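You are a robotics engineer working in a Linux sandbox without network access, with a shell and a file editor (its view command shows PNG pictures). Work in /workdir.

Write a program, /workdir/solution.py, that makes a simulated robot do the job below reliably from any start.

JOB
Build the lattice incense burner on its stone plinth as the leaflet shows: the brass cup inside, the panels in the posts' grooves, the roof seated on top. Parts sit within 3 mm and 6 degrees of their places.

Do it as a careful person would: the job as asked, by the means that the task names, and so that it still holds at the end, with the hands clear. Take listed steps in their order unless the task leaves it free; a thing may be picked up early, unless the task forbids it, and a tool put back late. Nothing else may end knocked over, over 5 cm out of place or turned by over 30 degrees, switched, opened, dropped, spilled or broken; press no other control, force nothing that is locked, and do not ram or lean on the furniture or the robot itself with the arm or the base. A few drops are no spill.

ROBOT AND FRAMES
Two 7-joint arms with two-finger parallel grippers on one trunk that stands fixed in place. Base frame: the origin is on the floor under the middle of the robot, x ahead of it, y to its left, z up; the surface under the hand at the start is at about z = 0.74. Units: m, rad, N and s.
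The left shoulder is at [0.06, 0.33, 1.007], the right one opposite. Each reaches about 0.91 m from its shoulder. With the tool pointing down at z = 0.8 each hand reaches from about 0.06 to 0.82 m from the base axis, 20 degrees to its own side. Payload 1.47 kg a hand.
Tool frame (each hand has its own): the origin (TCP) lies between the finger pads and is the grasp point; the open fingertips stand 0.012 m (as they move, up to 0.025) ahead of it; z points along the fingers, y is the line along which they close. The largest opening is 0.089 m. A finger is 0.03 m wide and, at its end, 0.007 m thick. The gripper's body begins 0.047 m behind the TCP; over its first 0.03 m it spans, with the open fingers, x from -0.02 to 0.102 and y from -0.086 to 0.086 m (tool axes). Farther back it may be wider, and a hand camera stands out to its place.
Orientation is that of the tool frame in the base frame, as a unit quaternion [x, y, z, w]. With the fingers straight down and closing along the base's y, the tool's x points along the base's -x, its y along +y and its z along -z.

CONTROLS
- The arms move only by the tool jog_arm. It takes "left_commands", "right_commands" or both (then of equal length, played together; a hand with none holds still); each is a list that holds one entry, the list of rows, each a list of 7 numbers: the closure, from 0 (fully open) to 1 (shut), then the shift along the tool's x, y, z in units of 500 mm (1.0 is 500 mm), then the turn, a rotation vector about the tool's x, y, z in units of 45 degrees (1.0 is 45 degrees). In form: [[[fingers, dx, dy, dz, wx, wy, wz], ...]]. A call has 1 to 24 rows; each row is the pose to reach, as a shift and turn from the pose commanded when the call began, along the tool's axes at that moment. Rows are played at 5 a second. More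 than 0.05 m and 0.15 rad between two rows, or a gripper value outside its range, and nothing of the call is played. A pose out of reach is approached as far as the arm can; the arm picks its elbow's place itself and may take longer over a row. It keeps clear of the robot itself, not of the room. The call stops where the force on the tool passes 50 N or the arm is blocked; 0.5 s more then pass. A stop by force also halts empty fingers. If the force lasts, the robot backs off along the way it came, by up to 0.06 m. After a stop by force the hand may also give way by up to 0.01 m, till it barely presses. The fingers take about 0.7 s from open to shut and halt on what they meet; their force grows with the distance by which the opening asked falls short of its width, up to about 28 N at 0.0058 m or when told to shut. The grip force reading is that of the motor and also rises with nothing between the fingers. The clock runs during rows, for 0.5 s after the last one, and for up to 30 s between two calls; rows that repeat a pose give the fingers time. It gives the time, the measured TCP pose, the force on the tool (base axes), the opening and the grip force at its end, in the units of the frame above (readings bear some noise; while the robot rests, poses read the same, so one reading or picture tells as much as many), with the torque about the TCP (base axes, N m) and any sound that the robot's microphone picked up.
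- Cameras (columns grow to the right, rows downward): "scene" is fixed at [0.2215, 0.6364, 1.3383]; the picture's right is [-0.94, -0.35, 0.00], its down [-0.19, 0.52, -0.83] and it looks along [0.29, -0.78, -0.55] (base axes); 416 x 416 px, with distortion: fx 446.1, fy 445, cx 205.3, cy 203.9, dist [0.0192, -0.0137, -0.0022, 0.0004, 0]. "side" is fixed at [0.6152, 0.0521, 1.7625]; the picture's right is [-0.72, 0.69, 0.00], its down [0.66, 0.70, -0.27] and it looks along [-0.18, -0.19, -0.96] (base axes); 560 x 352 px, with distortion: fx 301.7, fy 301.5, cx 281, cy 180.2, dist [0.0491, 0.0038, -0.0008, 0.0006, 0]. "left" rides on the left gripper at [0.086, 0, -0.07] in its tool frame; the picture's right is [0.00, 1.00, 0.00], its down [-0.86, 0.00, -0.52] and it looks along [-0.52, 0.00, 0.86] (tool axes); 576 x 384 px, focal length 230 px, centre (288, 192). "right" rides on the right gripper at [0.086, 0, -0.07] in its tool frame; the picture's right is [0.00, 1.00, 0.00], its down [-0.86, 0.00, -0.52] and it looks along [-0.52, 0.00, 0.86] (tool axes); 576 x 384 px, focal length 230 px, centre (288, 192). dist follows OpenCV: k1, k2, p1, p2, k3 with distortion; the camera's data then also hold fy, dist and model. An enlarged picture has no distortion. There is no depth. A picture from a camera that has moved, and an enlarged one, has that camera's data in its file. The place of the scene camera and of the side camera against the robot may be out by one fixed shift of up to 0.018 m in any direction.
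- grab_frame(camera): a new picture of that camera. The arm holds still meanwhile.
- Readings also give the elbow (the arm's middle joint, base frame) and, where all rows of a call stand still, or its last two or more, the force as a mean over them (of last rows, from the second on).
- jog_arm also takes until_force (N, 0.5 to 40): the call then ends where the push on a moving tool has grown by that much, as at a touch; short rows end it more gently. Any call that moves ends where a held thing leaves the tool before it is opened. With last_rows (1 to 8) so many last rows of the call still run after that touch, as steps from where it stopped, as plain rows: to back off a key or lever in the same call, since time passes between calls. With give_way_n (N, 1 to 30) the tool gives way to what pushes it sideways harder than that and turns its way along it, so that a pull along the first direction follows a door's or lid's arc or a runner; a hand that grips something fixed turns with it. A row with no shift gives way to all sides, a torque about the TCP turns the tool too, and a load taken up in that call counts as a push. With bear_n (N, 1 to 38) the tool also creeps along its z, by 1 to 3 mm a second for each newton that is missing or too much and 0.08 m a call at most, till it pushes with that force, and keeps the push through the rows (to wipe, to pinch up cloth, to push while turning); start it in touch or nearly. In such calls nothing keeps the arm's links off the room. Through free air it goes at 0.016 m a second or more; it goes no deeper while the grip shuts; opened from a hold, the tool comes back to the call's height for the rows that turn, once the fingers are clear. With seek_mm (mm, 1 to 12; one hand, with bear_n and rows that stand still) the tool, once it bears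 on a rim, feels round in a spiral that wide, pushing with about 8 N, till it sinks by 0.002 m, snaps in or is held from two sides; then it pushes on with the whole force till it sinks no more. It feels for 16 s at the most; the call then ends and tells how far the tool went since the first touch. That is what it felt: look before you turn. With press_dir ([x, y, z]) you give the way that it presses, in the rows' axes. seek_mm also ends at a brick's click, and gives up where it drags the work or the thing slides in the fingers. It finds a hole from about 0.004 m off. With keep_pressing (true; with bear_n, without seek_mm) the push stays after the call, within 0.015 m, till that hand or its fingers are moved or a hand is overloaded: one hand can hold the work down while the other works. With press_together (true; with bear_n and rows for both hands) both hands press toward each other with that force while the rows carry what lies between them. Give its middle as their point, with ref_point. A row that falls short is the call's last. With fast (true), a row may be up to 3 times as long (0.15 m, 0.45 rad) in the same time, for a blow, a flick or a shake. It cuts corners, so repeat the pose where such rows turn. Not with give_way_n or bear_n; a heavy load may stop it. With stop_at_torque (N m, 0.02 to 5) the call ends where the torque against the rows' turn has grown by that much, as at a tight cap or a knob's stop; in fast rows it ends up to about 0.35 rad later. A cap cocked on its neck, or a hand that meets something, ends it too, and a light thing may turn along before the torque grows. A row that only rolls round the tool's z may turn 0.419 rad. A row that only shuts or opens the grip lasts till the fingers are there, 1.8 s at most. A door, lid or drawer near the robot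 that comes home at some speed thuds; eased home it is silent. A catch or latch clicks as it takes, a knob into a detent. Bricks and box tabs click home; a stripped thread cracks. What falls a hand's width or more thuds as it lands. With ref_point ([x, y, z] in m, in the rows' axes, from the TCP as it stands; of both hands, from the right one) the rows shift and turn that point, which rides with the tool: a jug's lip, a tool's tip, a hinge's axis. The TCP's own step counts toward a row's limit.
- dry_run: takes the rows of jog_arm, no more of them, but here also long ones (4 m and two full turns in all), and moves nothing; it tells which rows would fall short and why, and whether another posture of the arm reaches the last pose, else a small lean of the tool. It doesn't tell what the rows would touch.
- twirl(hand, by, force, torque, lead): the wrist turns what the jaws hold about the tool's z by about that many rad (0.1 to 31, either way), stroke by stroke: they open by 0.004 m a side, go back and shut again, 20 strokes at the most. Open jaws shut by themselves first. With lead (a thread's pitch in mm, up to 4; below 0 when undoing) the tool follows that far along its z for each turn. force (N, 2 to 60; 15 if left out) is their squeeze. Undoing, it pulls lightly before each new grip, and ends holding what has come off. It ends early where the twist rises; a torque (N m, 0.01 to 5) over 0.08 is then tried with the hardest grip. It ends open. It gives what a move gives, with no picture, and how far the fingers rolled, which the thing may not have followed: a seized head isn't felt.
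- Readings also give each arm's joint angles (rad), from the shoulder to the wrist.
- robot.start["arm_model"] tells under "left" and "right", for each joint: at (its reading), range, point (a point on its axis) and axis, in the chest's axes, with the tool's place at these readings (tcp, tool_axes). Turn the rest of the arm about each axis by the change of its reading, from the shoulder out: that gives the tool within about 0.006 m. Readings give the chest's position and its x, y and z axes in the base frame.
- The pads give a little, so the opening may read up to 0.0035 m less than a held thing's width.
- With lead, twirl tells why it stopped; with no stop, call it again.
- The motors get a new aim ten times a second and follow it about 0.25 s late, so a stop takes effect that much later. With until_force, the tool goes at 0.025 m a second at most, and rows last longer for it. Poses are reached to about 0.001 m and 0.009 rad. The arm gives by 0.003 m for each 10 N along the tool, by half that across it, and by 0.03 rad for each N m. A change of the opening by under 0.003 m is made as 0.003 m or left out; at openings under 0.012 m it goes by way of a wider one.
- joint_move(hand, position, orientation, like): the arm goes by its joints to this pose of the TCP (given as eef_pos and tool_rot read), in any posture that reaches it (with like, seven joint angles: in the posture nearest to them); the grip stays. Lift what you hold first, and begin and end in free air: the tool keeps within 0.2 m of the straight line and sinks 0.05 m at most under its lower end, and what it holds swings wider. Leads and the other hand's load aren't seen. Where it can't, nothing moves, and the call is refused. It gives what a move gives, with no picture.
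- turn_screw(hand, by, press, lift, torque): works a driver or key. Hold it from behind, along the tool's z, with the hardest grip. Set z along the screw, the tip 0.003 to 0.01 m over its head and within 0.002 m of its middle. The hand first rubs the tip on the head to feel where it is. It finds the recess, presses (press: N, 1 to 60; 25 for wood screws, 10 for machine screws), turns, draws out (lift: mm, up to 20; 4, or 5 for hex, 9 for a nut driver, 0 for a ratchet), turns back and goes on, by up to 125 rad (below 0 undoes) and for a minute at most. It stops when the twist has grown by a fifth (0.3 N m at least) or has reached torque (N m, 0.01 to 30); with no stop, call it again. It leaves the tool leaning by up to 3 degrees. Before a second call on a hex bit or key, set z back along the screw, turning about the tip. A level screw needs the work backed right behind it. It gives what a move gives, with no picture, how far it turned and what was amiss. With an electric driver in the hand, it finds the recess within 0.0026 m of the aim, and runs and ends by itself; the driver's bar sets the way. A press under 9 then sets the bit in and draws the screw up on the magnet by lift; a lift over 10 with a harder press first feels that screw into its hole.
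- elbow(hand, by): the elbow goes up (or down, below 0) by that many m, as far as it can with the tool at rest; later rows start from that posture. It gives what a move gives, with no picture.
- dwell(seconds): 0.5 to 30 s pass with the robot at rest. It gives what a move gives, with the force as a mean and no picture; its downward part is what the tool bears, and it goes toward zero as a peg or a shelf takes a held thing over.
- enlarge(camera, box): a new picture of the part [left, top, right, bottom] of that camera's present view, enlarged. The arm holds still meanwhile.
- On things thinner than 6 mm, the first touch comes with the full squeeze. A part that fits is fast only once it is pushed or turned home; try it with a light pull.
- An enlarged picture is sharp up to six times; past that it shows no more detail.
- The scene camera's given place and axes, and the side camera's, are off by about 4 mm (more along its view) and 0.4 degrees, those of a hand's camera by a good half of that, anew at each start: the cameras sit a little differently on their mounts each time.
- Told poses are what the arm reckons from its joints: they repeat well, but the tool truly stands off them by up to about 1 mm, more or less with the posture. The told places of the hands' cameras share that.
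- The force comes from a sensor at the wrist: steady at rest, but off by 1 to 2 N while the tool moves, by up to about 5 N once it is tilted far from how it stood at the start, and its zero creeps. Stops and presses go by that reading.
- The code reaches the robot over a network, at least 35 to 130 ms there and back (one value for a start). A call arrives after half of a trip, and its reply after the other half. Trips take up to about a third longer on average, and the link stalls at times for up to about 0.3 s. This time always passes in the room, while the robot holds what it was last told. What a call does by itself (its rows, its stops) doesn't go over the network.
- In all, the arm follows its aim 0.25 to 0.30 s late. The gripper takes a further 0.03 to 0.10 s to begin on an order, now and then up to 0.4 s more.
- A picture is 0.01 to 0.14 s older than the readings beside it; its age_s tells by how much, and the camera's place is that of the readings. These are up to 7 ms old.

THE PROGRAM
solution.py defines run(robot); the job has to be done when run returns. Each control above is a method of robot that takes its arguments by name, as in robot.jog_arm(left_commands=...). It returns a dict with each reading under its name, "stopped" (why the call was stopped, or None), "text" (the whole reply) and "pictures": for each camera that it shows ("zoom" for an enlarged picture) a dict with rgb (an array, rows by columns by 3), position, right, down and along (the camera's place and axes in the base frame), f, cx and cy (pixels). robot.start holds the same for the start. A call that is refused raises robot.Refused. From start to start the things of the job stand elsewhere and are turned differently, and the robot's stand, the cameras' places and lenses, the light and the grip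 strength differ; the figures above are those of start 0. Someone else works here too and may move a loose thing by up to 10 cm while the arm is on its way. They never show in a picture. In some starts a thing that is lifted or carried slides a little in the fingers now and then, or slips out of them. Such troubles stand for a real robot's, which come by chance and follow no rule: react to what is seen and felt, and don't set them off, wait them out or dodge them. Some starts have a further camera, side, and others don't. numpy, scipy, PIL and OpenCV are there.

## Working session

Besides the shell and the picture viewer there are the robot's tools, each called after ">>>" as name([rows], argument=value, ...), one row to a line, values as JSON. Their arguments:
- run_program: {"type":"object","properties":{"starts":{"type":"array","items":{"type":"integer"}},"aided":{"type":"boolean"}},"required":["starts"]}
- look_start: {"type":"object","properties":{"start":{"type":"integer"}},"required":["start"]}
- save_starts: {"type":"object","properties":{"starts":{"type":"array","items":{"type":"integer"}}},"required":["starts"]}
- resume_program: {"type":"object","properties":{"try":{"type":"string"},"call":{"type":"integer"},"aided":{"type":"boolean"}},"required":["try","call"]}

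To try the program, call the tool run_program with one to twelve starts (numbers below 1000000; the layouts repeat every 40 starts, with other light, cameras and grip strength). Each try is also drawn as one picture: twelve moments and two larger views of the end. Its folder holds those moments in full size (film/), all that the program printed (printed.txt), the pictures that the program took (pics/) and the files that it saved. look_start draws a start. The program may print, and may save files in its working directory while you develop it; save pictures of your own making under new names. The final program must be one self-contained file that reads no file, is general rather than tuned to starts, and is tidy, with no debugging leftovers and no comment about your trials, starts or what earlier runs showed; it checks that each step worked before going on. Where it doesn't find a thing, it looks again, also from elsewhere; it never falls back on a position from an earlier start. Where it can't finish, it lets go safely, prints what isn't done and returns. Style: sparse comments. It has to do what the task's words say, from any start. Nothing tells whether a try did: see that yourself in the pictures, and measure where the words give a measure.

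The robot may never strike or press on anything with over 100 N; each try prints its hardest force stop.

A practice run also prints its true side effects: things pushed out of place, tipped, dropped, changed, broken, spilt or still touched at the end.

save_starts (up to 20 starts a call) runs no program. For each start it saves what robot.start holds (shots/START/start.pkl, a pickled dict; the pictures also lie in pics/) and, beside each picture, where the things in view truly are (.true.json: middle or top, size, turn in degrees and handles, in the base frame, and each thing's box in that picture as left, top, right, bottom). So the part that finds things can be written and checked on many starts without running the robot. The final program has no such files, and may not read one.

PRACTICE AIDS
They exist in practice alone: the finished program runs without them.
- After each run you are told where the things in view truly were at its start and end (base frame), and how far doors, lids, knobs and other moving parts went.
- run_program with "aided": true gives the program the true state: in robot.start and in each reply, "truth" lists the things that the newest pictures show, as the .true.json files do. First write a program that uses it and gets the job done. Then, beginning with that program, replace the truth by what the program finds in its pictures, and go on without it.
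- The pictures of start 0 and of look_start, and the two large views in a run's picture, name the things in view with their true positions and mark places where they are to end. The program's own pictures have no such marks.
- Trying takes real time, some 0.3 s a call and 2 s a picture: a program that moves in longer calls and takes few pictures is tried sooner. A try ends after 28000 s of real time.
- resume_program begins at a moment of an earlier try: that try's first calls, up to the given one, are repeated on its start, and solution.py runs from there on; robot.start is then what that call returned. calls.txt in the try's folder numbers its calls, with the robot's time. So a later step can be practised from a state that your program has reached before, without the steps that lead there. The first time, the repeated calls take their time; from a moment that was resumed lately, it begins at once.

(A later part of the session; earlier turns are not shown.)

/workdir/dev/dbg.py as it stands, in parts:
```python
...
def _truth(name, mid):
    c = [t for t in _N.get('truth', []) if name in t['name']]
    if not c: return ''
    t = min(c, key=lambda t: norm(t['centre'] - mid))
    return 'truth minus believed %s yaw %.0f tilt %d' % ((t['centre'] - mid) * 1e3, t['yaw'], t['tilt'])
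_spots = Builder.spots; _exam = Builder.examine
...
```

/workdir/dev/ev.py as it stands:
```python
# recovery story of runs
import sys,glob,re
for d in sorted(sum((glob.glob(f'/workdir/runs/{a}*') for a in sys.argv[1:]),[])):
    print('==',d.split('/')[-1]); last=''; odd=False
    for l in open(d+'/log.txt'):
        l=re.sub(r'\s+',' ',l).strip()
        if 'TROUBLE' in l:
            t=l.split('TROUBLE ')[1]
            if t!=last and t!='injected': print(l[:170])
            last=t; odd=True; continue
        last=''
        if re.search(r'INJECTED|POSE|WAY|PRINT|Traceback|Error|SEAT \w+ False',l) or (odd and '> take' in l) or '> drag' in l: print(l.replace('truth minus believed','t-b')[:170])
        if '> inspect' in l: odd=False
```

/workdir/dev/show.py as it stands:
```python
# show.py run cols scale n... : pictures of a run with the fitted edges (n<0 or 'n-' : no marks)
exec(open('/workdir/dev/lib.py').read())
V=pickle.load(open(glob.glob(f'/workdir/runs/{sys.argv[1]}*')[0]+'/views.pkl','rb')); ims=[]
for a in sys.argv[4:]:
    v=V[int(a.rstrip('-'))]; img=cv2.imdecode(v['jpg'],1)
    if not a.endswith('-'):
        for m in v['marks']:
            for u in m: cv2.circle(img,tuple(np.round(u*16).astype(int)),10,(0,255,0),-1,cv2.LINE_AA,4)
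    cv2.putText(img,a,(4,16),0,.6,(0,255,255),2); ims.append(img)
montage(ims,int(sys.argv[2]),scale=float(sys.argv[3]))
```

```bash
cd /workdir; python dev/ev.py 026 | grep -E "==|WAY|PRINT|Trace|Error" | sed 's/t-b \[.*\] //' | cut -c1-110
```

```text
== 026_start41
196 WAY post [0.47 0.07] (646.9 420.1 749.1|178.9 89.8) yaw -27 tilt 90
246 WAY post [0.56 0.25] (650.5 376.7 749.2|7.8 89.9) yaw 3 tilt 90
270 WAY post [0.25 0.21] (644.4 414.8 749.2|-0.4 89.7) yaw 0 tilt 90
292 WAY post [0.27 0.17] (644.3 407.7 749.5|-0.0 90.1) yaw 0 tilt 90
314 WAY post [0.7 0.37] (640.9 336.9 749.2|-175.4 90.0) yaw 4 tilt 90
336 WAY post [0.83 0.32] (615.8 329.6 749.1|150.7 89.8) yaw -4 tilt 90
372 WAY post [0.82 0.19] (657.8 209.6 739.1|178.3 0.2) yaw 180 tilt 0
463 WAY post [0.71 0.08] (695.3 180.4 777.2|178.2 90.4) yaw 178 tilt 90
495 WAY post [0.7 0. ] (433.5 235.3 750.2|-120.0 90.2) yaw -120 tilt 90
527 WAY post [0.86 0.15] (476.9 20.3 739.3|178.9 0.2) yaw -180 tilt 0
606 WAY post [ 0.88 -0.05] (692.7 359.2 748.4|8.4 19.2) yaw 9 tilt 19
695 WAY post [0.85 0.09] (542.2 49.7 749.2|150.6 90.0) yaw 173 tilt 90
727 WAY post [0.88 0.03] (527.3 219.2 749.5|88.4 90.0) yaw -90 tilt 90
760 WAY post [0.91 0.21] (476.2 110.0 739.0|-150.9 0.4) yaw -150 tilt 0
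849 WAY panel [0.66 0.54 0.45 0.49] (601.0 20.0 739.9|172.0 24.0) yaw -8 tilt 24
939 WAY panel [ 0.66 -0.49 0.48 -0.32] (655.9 -6.3 776.3|-85.8 90.1) yaw 32 tilt 90
985 WAY panel [ 0.65 -0.52 0.47 -0.32] (655.5 -6.2 776.3|-138.4 90.0) yaw 32 tilt 90
1016 WAY panel [ 0.69 -0.53 0.4 -0.34] (456.7 156.3 774.9|103.5 89.7) yaw 30 tilt 90
1106 WAY panel [0.71 0.3 0.36 0.48] (603.6 -78.3 741.7|-91.7 90.3) yaw 88 tilt 90
1140 WAY panel [0.78 0.47 0.37 0.6 ] (477.1 89.0 741.5|-0.0 90.1) yaw 180 tilt 90
1185 WAY panel [0.78 0.41 0.4 0.57] (481.9 178.8 741.8|-4.7 90.2) yaw 175 tilt 90
1217 WAY panel [0.77 0.36 0.44 0.56] (512.4 70.2 741.7|60.0 89.8) yaw -120 tilt 90
== 026_start42
136 WAY post [-0.01 -0.05] (560.1 244.2 857.5|-84.6 89.4) yaw -86 tilt 89
169 WAY post [ 0.22 -0.05] (352.9 -55.9 740.1|-120.2 0.2) yaw -120 tilt 0
257 WAY post [0.45 0.03] (578.8 92.2 749.3|113.1 89.9) yaw 113 tilt 90
293 WAY post [0.48 0.08] (354.2 -57.0 739.9|150.1 0.2) yaw 151 tilt 0
372 WAY post [-0.04 -0.1 ] (560.7 280.3 747.6|3.9 18.3) yaw 4 tilt 19
463 WAY post [0.25 0.21] (595.8 161.8 766.3|-110.8 87.5) yaw 83 tilt 90
497 WAY post [0.46 0.17] (354.4 -51.7 740.0|-121.0 0.2) yaw -120 tilt 0
584 WAY panel [ 0.81 -0.49 0.5 -0.13] (519.5 -165.0 748.2|157.6 70.5) yaw -22 tilt 71
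611 WAY panel [ 0.74 -0.32 0.19 -0.02] (532.2 -172.4 745.0|161.5 71.5) yaw -19 tilt 71
647 WAY panel [ 0.82 -0.52 0.48 -0.11] (370.4 62.0 741.9|-29.9 90.1) yaw 150 tilt 90
692 WAY panel [ 0.83 -0.47 0.41 -0.11] (370.9 59.6 742.4|-30.1 89.8) yaw 150 tilt 90
839 WAY panel [ 0.85 -0.48 0.46 -0.14] (308.5 334.6 742.1|89.6 90.3) yaw -90 tilt 90
928 WAY panel [ 0.66 0.39 0.12 -0.17] (538.3 -101.7 770.6|107.3 27.8) yaw -73 tilt 28
1059 WAY panel [ 0.61 -0.19 -0.58 -0.05] (469.8 -169.4 742.2|164.4 66.3) yaw -15 tilt 67
1089 WAY panel [ 0.72 -0.02 -0.54 -0.13] (331.6 -60.7 742.4|149.6 89.9) yaw -30 tilt 90
== 026_start43
143 WAY post [0.7 0.2] (585.9 2.0 778.6|177.5 91.0) yaw 177 tilt 90
176 WAY post [0.74 0.18] (432.0 326.9 748.1|-89.8 89.8) yaw -90 tilt 90
206 WAY post [0.75 0.16] (363.4 -213.2 739.3|-149.5 0.2) yaw -150 tilt 0
333 WAY post [0.55 0.17] (661.4 -5.1 748.8|-171.3 90.1) yaw 160 tilt 90
380 WAY post [0.57 0.18] (661.6 -5.2 749.0|-120.6 90.4) yaw 160 tilt 90
427 WAY post [0.55 0.17] (661.9 -5.3 748.9|-66.6 90.3) yaw 160 tilt 90
474 WAY post [0.55 0.16] (661.6 -5.2 749.0|-107.8 90.7) yaw 160 tilt 90
509 WAY post [0.69 0.15] (364.1 -212.3 739.4|-59.4 0.1) yaw -59 tilt 0
596 WAY post [ 0.7 -0.21] (684.2 -8.9 749.0|1.4 90.5) yaw 1 tilt 90
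630 WAY post [ 0.63 -0.15] (390.0 -177.5 749.3|30.3 90.0) yaw 30 tilt 90
661 WAY post [ 0.78 -0.08] (363.0 246.3 738.1|-30.6 0.4) yaw -30 tilt 0
748 WAY panel [0.72 0.5 0.5 0.49] (610.5 -147.4 741.7|-53.6 89.8) yaw 126 tilt 90
750 PRINT Not finished: the panel can not be gripped where it lies. Not in place: roof, panel, panel, panel, p
== 026_start44
184 WAY post [0.63 0.13] (591.7 83.6 749.9|108.2 90.2) yaw 108 tilt 90
219 WAY post [0.7 0.17] (457.4 -105.5 740.0|151.8 0.4) yaw 150 tilt 0
307 WAY post [ 0.74 -0.07] (562.2 93.0 748.7|11.3 67.6) yaw 11 tilt 68
341 WAY post [0.67 0.02] (467.6 -115.6 739.8|30.6 0.1) yaw 30 tilt 0
429 WAY post [ 0.78 -0.02] (554.1 147.8 749.5|-40.9 90.1) yaw -4 tilt 90
463 WAY post [0.87 0.03] (457.6 323.8 749.2|97.5 89.9) yaw 90 tilt 90
493 WAY post [0.88 0.14] (470.0 -116.5 739.8|150.9 0.1) yaw 150 tilt 0
580 WAY panel [0.45 0.39 0.28 0.44] (582.8 -90.9 768.3|63.5 18.5) yaw 64 tilt 18
668 WAY panel [ 0.47 -0.29 0.25 -0.09] (531.6 -386.9 776.1|-98.1 89.8) yaw 160 tilt 90
792 WAY panel [ 0.87 0.25 -0.09 0.4 ] (495.5 -82.9 742.1|142.6 89.9) yaw -37 tilt 90
823 WAY panel [ 0.89 0.21 -0.08 0.42] (475.3 66.1 742.3|120.4 90.0) yaw -60 tilt 90
== 026_start45
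161 WAY post [0.23 0.2 ] (614.6 92.7 752.1|-43.6 81.9) yaw -43 tilt 98
196 WAY post [0.76 0.28] (561.5 81.0 748.7|-58.6 90.0) yaw -60 tilt 90
227 WAY post [0.77 0.15] (518.3 -271.9 739.7|60.8 0.2) yaw 60 tilt 0
315 WAY post [0.6 0.05] (647.9 70.0 748.6|-121.5 89.7) yaw -122 tilt 90
349 WAY post [0.64 0.13] (492.7 -148.0 749.5|-150.0 89.9) yaw -150 tilt 90
384 WAY post [0.76 0.17] (518.2 55.4 738.9|-91.3 0.2) yaw -90 tilt 0
440 WAY post [0.79 0.17] (518.6 -273.0 740.0|-178.3 0.1) yaw -180 tilt 0
567 WAY post [0.56 0.08] (565.7 14.7 777.6|33.7 89.8) yaw 34 tilt 90
600 WAY post [0.72 0.07] (473.8 -217.7 749.6|120.0 89.7) yaw 120 tilt 90
633 WAY post [0.77 0.14] (518.2 55.4 738.8|119.4 0.2) yaw 119 tilt 0
720 WAY panel [ 0.88 0.04 -0.24 0.51] (433.2 -333.3 742.3|-59.4 89.7) yaw 121 tilt 90
744 WAY panel [ 0.88 0.03 -0.25 0.53] (538.3 -208.9 742.8|29.6 90.2) yaw -150 tilt 90
832 WAY panel [0.81 0.53 0.48 0.65] (646.2 -164.1 744.9|164.4 68.3) yaw -15 tilt 69
863 WAY panel [0.85 0.54 0.47 0.66] (519.1 -245.4 742.0|-179.9 89.7) yaw 0 tilt 90
909 WAY panel [0.83 0.54 0.44 0.63] (518.4 -244.4 742.2|-179.9 89.9) yaw 0 tilt 90
959 WAY panel [0.84 0.54 0.45 0.64] (516.0 -246.4 742.1|178.6 89.6) yaw -1 tilt 90
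1081 WAY panel [ 0.79 0.19 0.23 -0.34] (637.8 -43.3 786.4|-179.9 27.3) yaw 0 tilt 28
== 026_start46
147 WAY post [0.74 0.37] (551.3 285.5 748.7|100.1 89.8) yaw -48 tilt 90
181 WAY post [0.83 0.18] (412.9 308.4 739.2|27.5 0.2) yaw 29 tilt 0
275 WAY post [0.86 0.15] (588.9 58.5 749.1|78.7 90.1) yaw 79 tilt 90
308 WAY post [0.86 0.23] (373.0 -41.6 739.6|150.6 0.2) yaw 150 tilt 0
434 WAY post [ 0.81 -0.18] (515.9 44.7 738.7|-73.4 0.3) yaw -73 tilt 0
525 WAY panel [ 0.77 -0.49 0.43 -0.25] (502.9 -115.0 740.1|-176.6 14.9) yaw 3 tilt 15
616 WAY panel [0.68 0.44 0.34 0.44] (475.8 -123.8 740.6|154.9 23.3) yaw -25 tilt 23
707 WAY panel [ 0.67 0.2 0.2 -0.31] (473.8 -111.7 740.2|156.8 15.4) yaw -24 tilt 16
940 PRINT Not finished: the panel was not found again. Not in place: roof, panel, panel.
```

```bash
cd /workdir; for s in 41 42 43 44 45 46; do echo == $s; awk '/> study/{f=1} /> install/{f=0} f' runs/026_start$s/log.txt | grep -E "fit locate POST|LOCATE post|TROUBLE" | awk '/fit locate/{for(i=1;i<=NF;i++) if($i=="q") printf "%s ", $(i+1); n=$0; next} {print}' | sed 's/truth minus believed//' | cut -c1-150; grep -c "tilt 180" runs/026_start$s/log.txt; done; grep -m3 "fit locate" runs/026_start42/log.txt
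```

```text
== 41
0.53 0.73 0.59 0.39   42  LOCATE post  [0.12 0.77 0.42] yaw -171 tilt 0 (713.7 228.2 745.6|-172.5 0.2)
0.41 0.55 0.71 0.55   42  LOCATE post  [0.42 0.44 0.5 ] yaw -81 tilt 0 (703.6 292.4 745.5|-82.2 0.1)
0.55 0.37 0.54 0.75   42  LOCATE post  [-0.06  0.16  0.52] yaw 9 tilt 0 (693.2 356.8 745.5|8.4 0.2)
0.45 0.62 0.76 0.58   42  LOCATE post  [ 0.61 -0.22  0.59] yaw -81 tilt 0 (682.2 421.2 745.4|-81.1 0.3)
0
== 42
0.36 0.53 0.48 0.30   38  LOCATE post  [-1.09  0.05  0.41] yaw -176 tilt 0 (573.1 148.0 745.6|-176.1 0.0)
0.30 0.42 0.56 0.42   38  LOCATE post  [-1.14  0.58  0.3 ] yaw -86 tilt 0 (568.1 212.3 745.7|-85.5 0.1)
0.45 0.27 0.39 0.60   38  LOCATE post  [-0.35  0.96 -0.01] yaw 4 tilt 0 (563.3 277.1 746.0|5.1 0.1)
0.38 0.56 0.67 0.51   38  LOCATE post  [-0.91 -0.56  0.15] yaw -86 tilt 0 (559.0 342.6 745.9|-86.0 0.1)
0
== 43
0.52 0.71 0.56 0.38   42  LOCATE post  [-0.7   1.07  0.47] yaw 180 tilt 0 (613.5 137.1 745.5|179.0 0.2)
0.41 0.53 0.68 0.54   42  LOCATE post  [-0.01  1.05  0.53] yaw -90 tilt 0 (613.9 202.0 745.5|-91.1 0.2)
0.51 0.37 0.50 0.69   42  LOCATE post  [-0.45  1.01  0.44] yaw 0 tilt 0 (614.4 267.1 745.6|-0.6 0.1)
0.41 0.59 0.69 0.52   42  LOCATE post  [0.14 0.77 0.47] yaw -90 tilt 0 (614.8 332.4 745.5|-90.0 0.2)
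0
== 44
0.55 0.75 0.59 0.41   42  LOCATE post  [0.14 0.2  0.36] yaw 176 tilt 0 (598.6 133.8 745.6|175.3 0.3)
0.45 0.57 0.75 0.58   42  LOCATE post  [-0.63  0.18  0.49] yaw -94 tilt 0 (603.5 198.8 745.5|-94.1 0.1)
0.59 0.43 0.58 0.77   42  LOCATE post  [-0.57  0.35  0.52] yaw -4 tilt 0 (608.6 263.6 745.5|-4.9 0.1)
0.45 0.65 0.78 0.60   42  LOCATE post  [-0.21  0.4   0.6 ] yaw -94 tilt 0 (613.1 328.5 745.4|-94.8 0.1)
0
== 45
0.54 0.71 0.55 0.40   42  LOCATE post  [-1.01  1.51  0.4 ] yaw 173 tilt 0 (713.0 99.3 745.6|172.4 0.2)
0.39 0.53 0.67 0.52   42  LOCATE post  [-0.62  1.6   0.48] yaw -97 tilt 0 (720.4 164.3 745.5|-96.9 0.2)
0.53 0.38 0.52 0.69   42  LOCATE post  [-0.89  0.88  0.58] yaw -7 tilt 0 (729.0 229.2 745.4|-7.1 0.2)
0.43 0.60 0.73 0.57   42  LOCATE post  [-0.8   1.32  0.69] yaw -97 tilt 0 (737.0 293.5 745.3|-95.9 0.2)
0
== 46
0.57 0.76 0.59 0.41   42  LOCATE post  [ 0.4  -0.84  0.54] yaw -171 tilt 0 (623.3 119.8 745.5|-171.8 0.4)
0.39 0.56 0.73 0.56   42  LOCATE post  [0.2  0.06 0.66] yaw -81 tilt 0 (613.9 183.8 745.3|-82.3 0.2)
0.57 0.36 0.56 0.76   42  LOCATE post  [-0.02 -0.37  0.62] yaw 9 tilt 0 (604.3 248.3 745.4|7.9 0.4)
0.43 0.62 0.78 0.61   42  LOCATE post  [-0.04 -0.56  0.57] yaw -81 tilt 0 (594.2 312.4 745.4|-82.0 0.2)
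0
  38  fit locate POST pic [12, 13, 14] q 0.36 (573.0 147.7 745.6|94.1 0.1) d [  0.75   0.61  -0.41  -1.05  -0.11 -12.47]
  38  fit locate POST pic [12, 13, 14] q 0.53 (573.1 148.0 745.6|-176.1 0.0) d [  0.82   0.78  -0.41   0.41   0.21 -15.22]
  38  fit locate POST pic [12, 13, 14] q 0.48 (573.4 148.1 745.7|-86.5 0.2) d [  0.02  -0.12  -0.34   1.93  -2.71 -21.96]
```

```bash
cd /workdir; python dev/ev.py 026_start41 026_start43 | grep -v WAY | cut -c1-175
```

```text
== 026_start41
70 ! TROUBLE the right arm stopped in row 7 (right hand): the held thing left the tool; the commanded pose is now the measured one
106 POSE cup [30, 31, 32, 33, 34] (648.7 -29.9 739.1|-53.7 0.5) q 0.84 filled 0.77 t-b [0.4 0.99 1.45] yaw -92 tilt 0 3s
110 > take left cup (648.6 -30.0 740.0|49.5 0.0) tilt 0.10 slope -0.00 twist -0.16 stretch 0.590 cost 0.0 -> (639.4 109.7 762.1|60.1 0.0) tilt 0.10
159 INJECTED DROP post 0.21 (682.1 318.1 877.8|-119.0 0.2)
196 POSE post [60, 61, 62, 63, 64] (611.6 324.4 749.4|-20.2 90.2) q 0.75 filled 0.86 t-b [0.72 0.78 0.75] yaw -27 tilt 90 4s
199 > take left post (646.9 420.1 750.0|178.9 90.0) tilt 0.87 slope -0.00 twist 1.18 stretch 0.449 cost 1.2 -> (477.7 290.2 740.0|120.0 0.0) tilt -0.70
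209 ! TROUBLE the left arm stopped in row 4 (left hand): the held thing left the tool; the commanded pose is now the measured one
246 POSE post [74, 75, 76, 77, 78] (650.5 376.7 749.2|7.8 89.9) q 0.73 filled 0.84 t-b [0.18 0.28 0.74] yaw 3 tilt 90 4s
249 > drag push left [-12.94 48.3 0. ] from (659.4 257.2 779.0|-0.0 151.4) cost 0.53 2s
270 POSE post [80, 81, 82, 83, 84] (643.7 312.8 749.7|152.7 90.3) q 0.72 filled 0.88 t-b [-0.08 0.19 0.54] yaw 0 tilt 90 4s
271 > drag push left [ 0. -90. 0.] from (645.4 431.8 786.0|-0.0 151.4) cost 0.68 1s
292 POSE post [85, 86, 87, 88, 89] (644.3 407.7 749.5|-0.0 90.1) q 0.72 filled 0.68 t-b [0.72 0.27 0.51] yaw 0 tilt 90 4s
293 > drag push left [ 0. -90. 0.] from (645.4 425.4 786.0|30.0 151.4) cost 0.68 1s
314 POSE post [90, 91, 92, 93, 94] (640.9 336.9 749.2|-175.4 90.0) q 0.75 filled 0.85 t-b [ 0.75 -0.03 0.83] yaw 4 tilt 90 4s
315 > drag push left [-35.36 -35.36 0. ] from (661.1 301.6 786.0|-0.0 151.4) cost 0.22 1s
336 POSE post [95, 96, 97, 98, 99] (615.8 329.6 749.1|150.7 89.8) q 0.76 filled 0.95 t-b [0.73 0.28 0.74] yaw -4 tilt 90 4s
341 > take left post (615.8 329.6 750.0|150.7 90.0) tilt -0.47 slope -0.00 twist -1.50 stretch 0.499 cost 0.5 -> (657.7 210.2 740.0|180.0 0.0) tilt 1.10
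372 POSE post [102, 103, 104, 105, 106] (657.8 209.6 739.1|178.3 0.2) q 0.78 filled 0.88 t-b [0.13 0.27 0.92] yaw 180 tilt 0 4s
377 > take left post (657.9 209.7 740.0|178.3 0.0) tilt 0.10 slope 0.00 twist 0.17 stretch 0.514 cost 0.0 -> (681.6 67.7 749.5|90.1 0.0) tilt 0.10
426 INJECTED DROP post 0.71 (681.2 151.3 798.3|-179.9 0.0)
463 POSE post [131, 132, 133, 134, 135] (695.3 180.4 777.2|178.2 90.4) q 0.68 filled 0.84 t-b [0.22 0.62 1.15] yaw 178 tilt 90 5s
466 > take left post (695.3 180.4 777.2|178.2 90.4) tilt -0.01 slope -0.06 twist -1.28 stretch 0.579 cost 0.5 -> (433.5 235.7 750.0|-120.0 90.0) tilt 0.00
495 POSE post [139, 140, 141, 142] (521.8 184.3 749.8|-149.2 89.8) q 0.69 filled 0.97 t-b [ 0.39 1.18 -0.03] yaw -120 tilt 90 4s
496 > take left post (433.5 235.3 750.0|-120.0 90.0) tilt -0.47 slope 0.00 twist -0.24 stretch 0.485 cost 0.5 -> (477.7 20.2 740.0|180.0 0.0) tilt 1.10
527 POSE post [145, 146, 147, 148, 149] (476.9 20.3 739.3|178.9 0.2) q 0.76 filled 0.90 t-b [1.06 0.56 0.71] yaw -180 tilt 0 4s
528 > take left post (476.9 20.4 740.0|178.9 0.0) tilt 0.10 slope 0.00 twist 0.62 stretch 0.429 cost 0.0 -> (681.1 151.8 749.4|-179.6 0.0) tilt 0.10
569 ! TROUBLE the post is not where it was
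606 POSE post [173, 174, 175, 176, 177] (692.7 359.2 748.4|8.4 19.2) q 0.76 filled 0.51 t-b [0.74 0.38 0.48] yaw 9 tilt 19 4s
609 > take left post (692.7 359.2 748.4|8.4 19.2) tilt 0.18 slope -0.00 twist 1.72 stretch 0.575 cost 0.0 -> (596.8 151.5 749.7|-89.9 0.0) tilt -0.15
658 INJECTED DROP post 0.84 (598.0 67.4 876.6|0.2 0.2)
695 POSE post [203, 204, 205, 206, 207] (542.2 49.7 749.2|150.6 90.0) q 0.81 filled 0.95 t-b [0.57 0.66 0.81] yaw 173 tilt 90 4s
698 > take left post (542.2 49.7 750.0|150.6 90.0) tilt 0.00 slope -0.00 twist -1.21 stretch 0.473 cost 1.2 -> (528.7 220.2 750.0|-45.0 90.0) tilt -0.00
727 POSE post [211, 212, 213, 214] (527.3 219.2 749.5|88.4 90.0) q 0.79 filled 0.97 t-b [0.72 0.56 0.47] yaw -90 tilt 90 4s
729 > take right post (527.3 219.2 750.0|88.4 90.0) tilt -0.67 slope -0.00 twist 2.16 stretch 0.520 cost 0.5 -> (477.7 110.2 740.0|-150.0 0.0) tilt 0.90
760 POSE post [217, 218, 219, 220] (476.2 110.0 739.0|-150.9 0.4) q 0.72 filled 0.93 t-b [0.44 0.06 0.98] yaw -150 tilt 0 4s
761 > take left post (476.6 109.9 740.0|-150.9 0.0) tilt 0.10 slope 0.00 twist -0.58 stretch 0.381 cost 0.0 -> (597.1 67.4 749.6|0.1 0.0) tilt 0.10
812 INJECTED DROP panel 0.11 (604.9 28.9 884.2|133.8 0.1)
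849 POSE panel [245, 246, 247, 248, 249] (601.0 20.0 739.9|172.0 24.0) q 0.72 filled 0.70 t-b [0.62 0.35 1.14] yaw -8 tilt 24 4s
852 > take left panel (601.0 20.0 741.1|172.0 24.0) tilt 0.05 slope 0.41 twist 0.32 stretch 0.520 cost 2.2 -> (639.4 67.4 767.6|-179.9 0.0) tilt 0.05
903 INJECTED DROP panel 0.45 (652.1 74.4 884.0|104.7 0.1)
939 POSE panel [275, 276, 277, 278, 279] (700.0 -76.6 776.2|94.2 89.9) q 0.83 filled 0.96 t-b [ 0.03 0.45 -0.26] yaw 32 tilt 90 4s
944 > take right panel (655.9 -6.3 776.5|-85.8 90.0) tilt -0.62 slope -0.00 twist -1.46 stretch 0.638 cost 3.0 -> (477.7 110.2 740.0|-150.0 0.0) tilt 0.95
950 ! TROUBLE the fingers did not get round the panel
985 POSE panel [288, 289, 290, 291, 292] (700.2 -76.1 776.3|41.6 90.0) q 0.83 filled 0.96 t-b [ 0.15 0.15 -0.28] yaw 32 tilt 90 4s
989 > take left panel (655.5 -6.2 776.5|-138.4 90.0) tilt 0.17 slope -0.00 twist -0.47 stretch 0.597 cost 3.0 -> (457.0 156.2 776.5|91.1 90.0) tilt 0.17
1016 POSE panel [296, 297, 298] (498.2 84.4 775.3|-76.5 90.3) q 0.80 filled 0.98 t-b [0.59 0.63 0.89] yaw 30 tilt 90 3s
1020 > take left panel (456.7 156.3 776.5|103.5 90.0) tilt -0.62 slope 0.00 twist -0.54 stretch 0.564 cost 2.2 -> (639.5 151.4 767.7|-179.9 0.0) tilt 0.95
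1070 INJECTED DROP panel 0.74 (681.4 109.0 883.7|89.8 0.3)
1106 POSE panel [323, 324, 325, 326, 327] (603.6 -78.3 741.7|88.3 90.3) q 0.81 filled 0.82 t-b [-0.05 0.51 0.5 ] yaw 88 tilt 90 4s
1111 > take right panel (603.6 -78.3 742.5|-91.7 90.0) tilt -0.00 slope -0.00 twist -0.42 stretch 0.576 cost 2.2 -> (477.7 88.7 742.5|-0.0 90.0) tilt 0.00
1140 POSE panel [331, 332, 333, 334] (477.1 89.0 741.5|180.0 90.1) q 0.76 filled 0.86 t-b [0.9 0.47 0.54] yaw 180 tilt 90 3s
1141 > take left panel (477.1 89.0 742.5|-0.0 90.0) tilt -0.57 slope -0.00 twist 1.96 stretch 0.345 cost 2.5 -> (681.4 109.5 767.8|-90.0 0.0) tilt 1.00
1150 ! TROUBLE the left arm stopped in row 6 (left hand): the held thing left the tool; the commanded pose is now the measured one
1185 POSE panel [343, 344, 345, 346] (481.9 178.8 741.8|175.3 90.2) q 0.79 filled 0.90 t-b [0.65 0.85 0.36] yaw 175 tilt 90 3s
1188 > take left panel (481.9 178.8 742.5|-4.7 90.0) tilt 0.00 slope -0.00 twist -1.44 stretch 0.361 cost 2.2 -> (513.6 69.5 742.5|60.0 90.0) tilt 0.00
1217 POSE panel [350, 351, 352, 353, 354] (440.5 111.7 742.0|60.0 90.2) q 0.83 filled 0.84 t-b [0.58 0.07 0.14] yaw -120 tilt 90 4s
1219 > take right panel (512.4 70.2 742.5|60.0 90.0) tilt -0.57 slope -0.00 twist 1.78 stretch 0.498 cost 2.3 -> (597.2 109.6 767.5|-90.0 0.0) tilt 1.00
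== 026_start43
107 INJECTED DROP post 0.93 (582.7 0.6 877.0|179.8 0.1)
143 POSE post [46, 47, 48, 49, 50] (585.9 2.0 778.6|177.5 91.0) q 0.69 filled 0.95 t-b [-0.61 -1.04 0.25] yaw 177 tilt 90 4s
147 > take left post (585.9 2.0 777.7|177.5 90.0) tilt -0.00 slope -0.00 twist -0.96 stretch 0.586 cost 0.5 -> (431.3 326.9 750.0|-90.0 90.0) tilt 0.00
176 POSE post [54, 55, 56, 57] (534.0 327.2 748.4|-81.9 90.2) q 0.80 filled 0.90 t-b [-0.02 -0.06 1.75] yaw -90 tilt 90 3s
177 > take left post (432.0 326.9 750.0|-89.8 90.0) tilt -0.47 slope 0.00 twist 0.01 stretch 0.477 cost 0.5 -> (362.3 -213.1 740.0|-150.0 0.0) tilt 1.10
206 POSE post [60, 61, 62, 63] (363.4 -213.2 739.3|-149.5 0.2) q 0.88 filled 0.92 t-b [-0.27 0.06 0.75] yaw -150 tilt 0 3s
212 > take left post (363.3 -213.1 740.0|-149.5 0.0) tilt 0.10 slope -0.00 twist 0.02 stretch 0.525 cost 0.0 -> (498.4 2.9 750.8|-89.9 0.0) tilt 0.10
296 INJECTED DROP post 0.39 (596.4 10.8 887.7|127.0 0.5)
333 POSE post [104, 105, 106, 107, 108] (685.8 94.0 748.6|166.2 89.9) q 0.79 filled 0.97 t-b [-0.6 0.56 1.31] yaw 160 tilt 90 4s
338 > take left post (661.4 -5.1 750.0|-171.3 90.0) tilt -0.47 slope -0.00 twist 1.75 stretch 0.588 cost 1.2 -> (362.3 -213.1 740.0|-60.0 0.0) tilt 1.10
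344 ! TROUBLE the fingers did not get round the post
380 POSE post [117, 118, 119, 120, 121] (685.7 93.9 748.3|166.3 89.6) q 0.77 filled 0.97 t-b [-0.65 0.69 1.33] yaw 160 tilt 90 4s
385 > take left post (661.6 -5.2 750.0|-120.6 90.0) tilt -0.47 slope -0.00 twist 1.75 stretch 0.588 cost 1.2 -> (362.3 -213.1 740.0|-60.0 0.0) tilt 1.10
391 ! TROUBLE the fingers did not get round the post
427 POSE post [130, 131, 132, 133, 134] (685.9 93.8 748.4|166.4 89.7) q 0.74 filled 0.97 t-b [-0.94 0.77 1.35] yaw 160 tilt 90 4s
432 > take left post (661.9 -5.3 750.0|-66.6 90.0) tilt -0.47 slope 0.00 twist 1.76 stretch 0.588 cost 1.2 -> (362.3 -213.1 740.0|-60.0 0.0) tilt 1.10
438 ! TROUBLE the fingers did not get round the post
474 POSE post [143, 144, 145, 146, 147] (685.8 93.8 747.8|166.3 89.3) q 0.77 filled 0.95 t-b [-0.65 0.7 1.63] yaw 160 tilt 90 5s
479 > take left post (661.6 -5.2 750.0|-107.8 90.0) tilt -0.47 slope -0.00 twist 1.75 stretch 0.588 cost 1.2 -> (362.3 -213.1 740.0|-60.0 0.0) tilt 1.10
509 POSE post [151, 152, 153, 154] (364.1 -212.3 739.4|-59.4 0.1) q 0.86 filled 0.91 t-b [ 0. -0.77 0.61] yaw -59 tilt 0 4s
511 > take left post (364.0 -212.2 740.0|-59.4 0.0) tilt 0.10 slope -0.00 twist 0.02 stretch 0.525 cost 0.0 -> (498.4 -81.0 750.3|0.1 0.0) tilt 0.10
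559 INJECTED DROP post 0.65 (587.9 -24.8 886.7|75.0 0.1)
596 POSE post [179, 180, 181, 182, 183] (681.7 93.1 748.0|-29.2 89.5) q 0.78 filled 0.94 t-b [-0.93 0.89 1.48] yaw 1 tilt 90 4s
601 > take left post (684.2 -8.9 750.0|1.4 90.0) tilt 0.37 slope -0.00 twist -1.16 stretch 0.565 cost 1.2 -> (387.8 -177.3 750.0|30.0 90.0) tilt 0.37
630 POSE post [187, 188, 189, 190] (390.0 -177.5 749.3|30.3 90.0) q 0.81 filled 0.98 t-b [-0.31 -0.56 0.73] yaw 30 tilt 90 4s
631 > take right post (390.0 -177.5 750.0|30.3 90.0) tilt -0.67 slope 0.00 twist 1.40 stretch 0.350 cost 0.5 -> (362.3 246.9 740.0|-30.0 0.0) tilt 0.90
661 POSE post [193, 194, 195, 196] (363.0 246.3 738.1|-30.6 0.4) q 0.81 filled 0.84 t-b [0.03 0.35 1.89] yaw -30 tilt 0 4s
663 > take right post (363.0 246.7 740.0|-30.6 0.0) tilt 0.10 slope 0.00 twist -1.62 stretch 0.582 cost 0.0 -> (582.8 -81.0 750.2|90.2 0.0) tilt 0.10
712 INJECTED DROP panel 0.18 (569.7 -108.6 883.4|-126.8 0.2)
748 POSE panel [221, 222, 223, 224, 225] (610.5 -147.4 741.7|-53.6 89.8) q 0.83 filled 0.78 t-b [-0.87 -0.28 0.15] yaw 126 tilt 90 4s
750 PRINT Not finished: the panel can not be gripped where it lies. Not in place: roof, panel, panel, panel, panel.
```

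```bash
cd /workdir; grep -E "^ +(2[0-9]|3[0-9]|4[0-9]) " runs/026_start42/log.txt | grep -v "fit locate" | cut -c1-200 | head -30; echo; grep -E "^ +(33[89]|34[0-5]|479|48[0-9]) " runs/026_start43/log.txt | grep -v "fit locate" | cut -c1-220; python dev/ev.py 026_start46 | tail -22 | cut -c1-170; python dev/show.py 026_start43 3 0.8 221 222 223 224 225 219
```

```text
  22  best_of PLINTH q 0.82 (539.3 -38.8 740.0|0.2 0.0) [2, 3, 4, 7, 8, 9]
  22  best_of CUP q 0.86 (656.9 -386.2 740.0|0.0 0.0) [2, 3, 4, 7, 8, 9]
  22  best_of ROOF q 0.66 (410.7 174.5 740.0|43.6 0.0) [2, 3, 4, 7, 8, 9]
  22  best_of ? q 0.54 (565.2 246.3 740.0|94.8 0.0) [2, 3, 4, 7, 8, 9]
  22  best_of ? q 0.66 (423.7 -264.5 740.0|63.5 0.0) [2, 3, 4, 7, 8, 9]
  22 > measure_plinth [-0.1 -0.1 -0.5  1.9  0.1  1.1 -0.7] [ 0.9  0.2 -0.4  1.7 -0.2  0.9  0.6]
  24  fit measure_plinth ? pic [10] q 0.95 (540.9 -39.1 741.9|0.0 0.0) d [ 0.14 -0.36  1.86  0.   -0.   -2.52]
  24 > measure_plinth [-0.1 -0.1 -0.5  1.9  0.1  1.1 -0.7] [ 0.9  0.  -0.4  2.4  0.   0.3 -0. ]
  27  fit measure_plinth ? pic [11] q 0.96 (538.4 -39.8 739.5|-0.1 0.0) d [ 0.54 -0.66 -2.34  0.   -0.   -2.43]
  27 > study [ 0.4  0.1  0.2  2.2 -0.1  0.3  0. ] [ 0.6 -0.2 -1.2  1.9 -0.1  1.1 -0.5]
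  37  DRY left hand would fall short: row 4, 5 (row 4: joint 6 at its end (1 is at the shoulder); short by 0.027 m and 0.122 rad; another posture of the arm reaches the last pose)
  38  DRY left hand would fall short: row 9, 10, 11, 12, 13, 14, 15, 16, 17, 18 (row 9: joint 6, 7 at its end (1 is at the shoulder); short by 0.005 m and 0.105 rad; another posture of the arm reaches
  38  LOCATE post truth minus believed [-1.09  0.05  0.41] yaw -176 tilt 0 (573.1 148.0 745.6|-176.1 0.0)
  38  LOCATE post truth minus believed [-1.14  0.58  0.3 ] yaw -86 tilt 0 (568.1 212.3 745.7|-85.5 0.1)
  38  LOCATE post truth minus believed [-0.35  0.96 -0.01] yaw 4 tilt 0 (563.3 277.1 746.0|5.1 0.1)
  38  LOCATE post truth minus believed [-0.91 -0.56  0.15] yaw -86 tilt 0 (559.0 342.6 745.9|-86.0 0.1)
  38 > study [ 1.1  0.2 -1.1  1.8 -2.8 -0.8  2.9] [ 0.6 -0.2 -1.2  1.9 -0.1  1.1 -0.5]
  40  DRY right hand would fall short: row 6, 7 (row 6: joint 2, 4 at its end (1 is at the shoulder); short by 0.044 m and 0.087 rad; no clear posture reaches the last pose from here; it does with the

 338  > take left post (661.4 -5.1 750.0|-171.3 90.0) tilt -0.47 slope -0.00 twist 1.75 stretch 0.588 cost 1.2 -> (362.3 -213.1 740.0|-60.0 0.0) tilt 1.10
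 341   LOCATE post truth minus believed [-1.19 -0.17  0.14] yaw 160 tilt 90 (662.2 -4.4 749.8|69.1 89.9)
 343   move left {'until_force': 6} to (676.3 53.8 782.0|76.5 153.1) err [0.85 5.22 9.25] 4 mrad open 26.9  stopped in row 6 (left hand): TOUCH
 344   ! TROUBLE the fingers did not get round the post
 344  ! TROUBLE the fingers did not get round the post
 344 > let_go [-0.1  0.9  0.5  1.3  0.1  1.   1.5] [-0.7 -0.1  0.   1.9  0.2  1.1 -0.8]
 344 > seek [-0.1  0.9  0.5  1.3  0.1  1.   1.5] [-0.7 -0.1  0.   1.9  0.2  1.1 -0.8]
 344  > park [-0.1  0.9  0.5  1.3  0.1  1.   1.5] [-0.7 -0.1  0.   1.9  0.2  1.1 -0.8]
 479  > take left post (661.6 -5.2 750.0|-107.8 90.0) tilt -0.47 slope -0.00 twist 1.75 stretch 0.588 cost 1.2 -> (362.3 -213.1 740.0|-60.0 0.0) tilt 1.10
 482   LOCATE post truth minus believed [-0.52  0.05  0.17] yaw 160 tilt 90 (661.6 -4.6 749.7|72.1 89.9)
 484   move left {'until_force': 6} to (675.6 53.6 781.9|76.5 153.1) err [-0.48 -0.26 -0.12] 6 mrad open 26.9  
 485   LOCATE post truth minus believed [-0.49  0.26  0.43] yaw 160 tilt 90 (661.6 -4.8 749.5|60.8 89.9)
619 > take right panel (475.8 -123.8 741.1|154.9 23.3) tilt 0.09 slope -0.00 twist 0.65 stretch 0.386 cost 2.2 -> (497.3 -39.4 768.2|90.2 0.0) tilt 0.50
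671 INJECTED DROP panel 0.77 (581.6 -39.5 883.2|89.8 0.1)
707 POSE panel [223, 224, 225, 226, 227] (473.8 -111.7 740.2|156.8 15.4) q 0.74 filled 0.64 t-b [ 0.75 -0.44 -0.25] yaw -24 tilt 16 4s
707 WAY panel [ 0.67 0.2 0.2 -0.31] (473.8 -111.7 740.2|156.8 15.4) t-b [ 0.75 -0.44 -0.25] yaw -24 tilt 16
711 > take left panel (473.8 -111.7 740.8|156.8 15.4) tilt 0.20 slope 0.27 twist 0.39 stretch 0.434 cost 2.2 -> (539.3 3.2 767.1|-180.0 0.0) tilt 0.20
721 ! TROUBLE the left arm stopped in row 5 (left hand): the held thing left the tool; the commanded pose is now the measured one
753 POSE panel [237, 238, 239] (432.2 0.5 729.7|146.6 52.0) q 0.08 filled 0.33 t-b [11.25 -4.15 4.72] yaw -101 tilt 69 2s
768 POSE panel [240, 241, 242, 243, 244] (508.1 -22.0 748.1|90.3 6.5) q 0.52 filled -0.26 t-b [ -5.99 -14.72 19.7 ] yaw -90 tilt 0 4s
779 POSE panel [245, 246, 247] (479.6 -1.8 740.7|176.3 52.1) q 0.09 filled 0.12 t-b [-12.42 -7.65 -6.16] yaw -101 tilt 69 3s
788 POSE panel [248, 249] (489.7 -21.1 741.4|-101.4 3.2) q 0.53 filled -0.15 t-b [ 6.68 -16.23 26.14] yaw -90 tilt 0 2s
788 ! TROUBLE the panel was not found again
822 POSE panel [256, 257, 258, 259, 260] (410.1 -26.2 744.3|78.6 68.7) q 0.81 filled -0.03 t-b [ 0.24 -1. 0.59] yaw -101 tilt 69 4s
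836 POSE panel [261, 262, 263, 264] (304.3 92.3 738.6|90.0 2.3) q 0.30 filled -0.01 t-b [ 142.04 -128.16 -20.11] yaw -101 tilt 69 3s
850 POSE panel [265, 266, 267, 268] (543.1 -77.4 741.1|-9.9 4.5) q 0.36 filled -0.22 t-b [-0.57 -6.69 26.56] yaw 0 tilt 0 3s
861 POSE panel [269, 270, 271] (505.4 -51.6 774.6|89.3 14.2) q 0.36 filled 0.01 t-b [-6.17 2.53 -5.79] yaw -90 tilt 0 2s
861 ! TROUBLE the panel was not found again
893 POSE panel [278, 279, 280, 281] (489.2 -33.4 770.6|-101.8 109.3) q 0.28 filled 0.08 t-b [-2.14 -5.29 3.13] yaw -101 tilt 69 3s
909 POSE panel [282, 283, 284, 285, 286] (475.2 552.2 741.8|97.7 35.8) q 0.19 filled 0.60 t-b [ -48.56 -599.79 -15.42] yaw -101 tilt 69 4s
924 POSE panel [287, 288, 289, 290, 291] (594.7 531.4 796.1|-124.6 109.7) q 0.24 filled 0.63 t-b [ -97.95 -609.47 26.92] yaw -90 tilt 0 4s
940 POSE panel [292, 293, 294, 295, 296] (490.6 -3.2 750.3|-41.0 78.4) q 0.18 filled -0.03 t-b [-9.15 -9.71 1.37] yaw -101 tilt 69 4s
940 ! TROUBLE the panel was not found again
940 PRINT Not finished: the panel was not found again. Not in place: roof, panel, panel.
```

View /tmp/m.png

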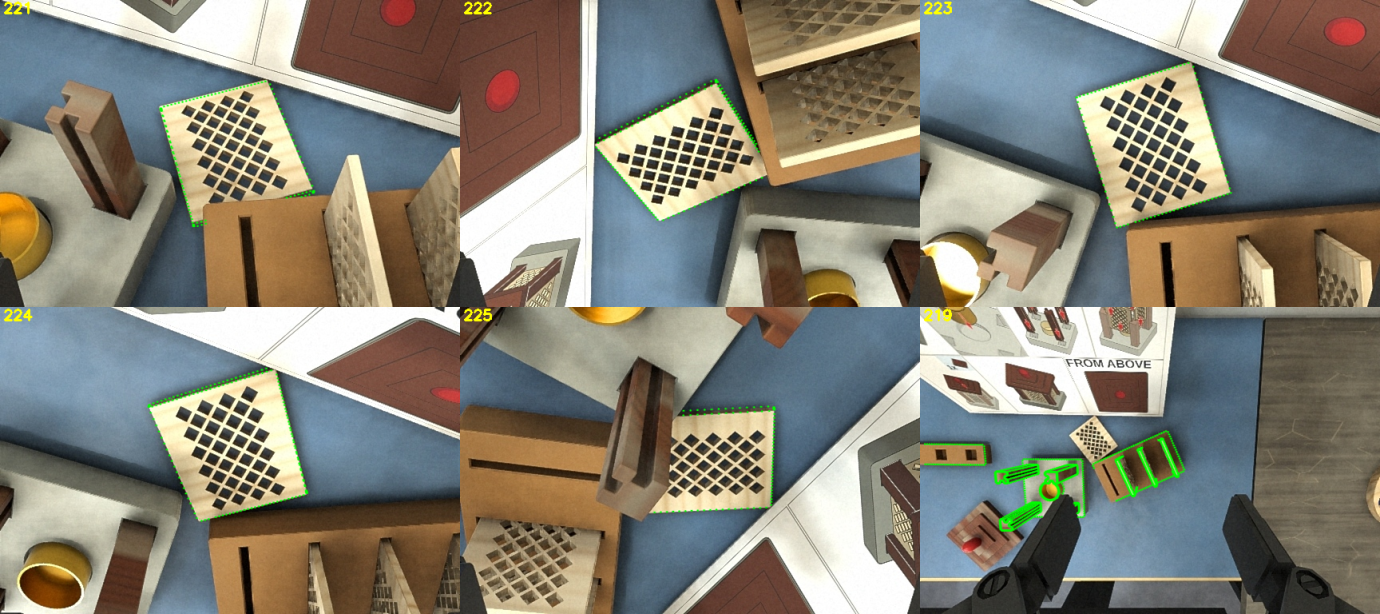

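```bash
cd /workdir; python dev/show.py 026_start46 3 0.8 237 238 239 256 257 258 259 260 252
```

```text
(no output)
```

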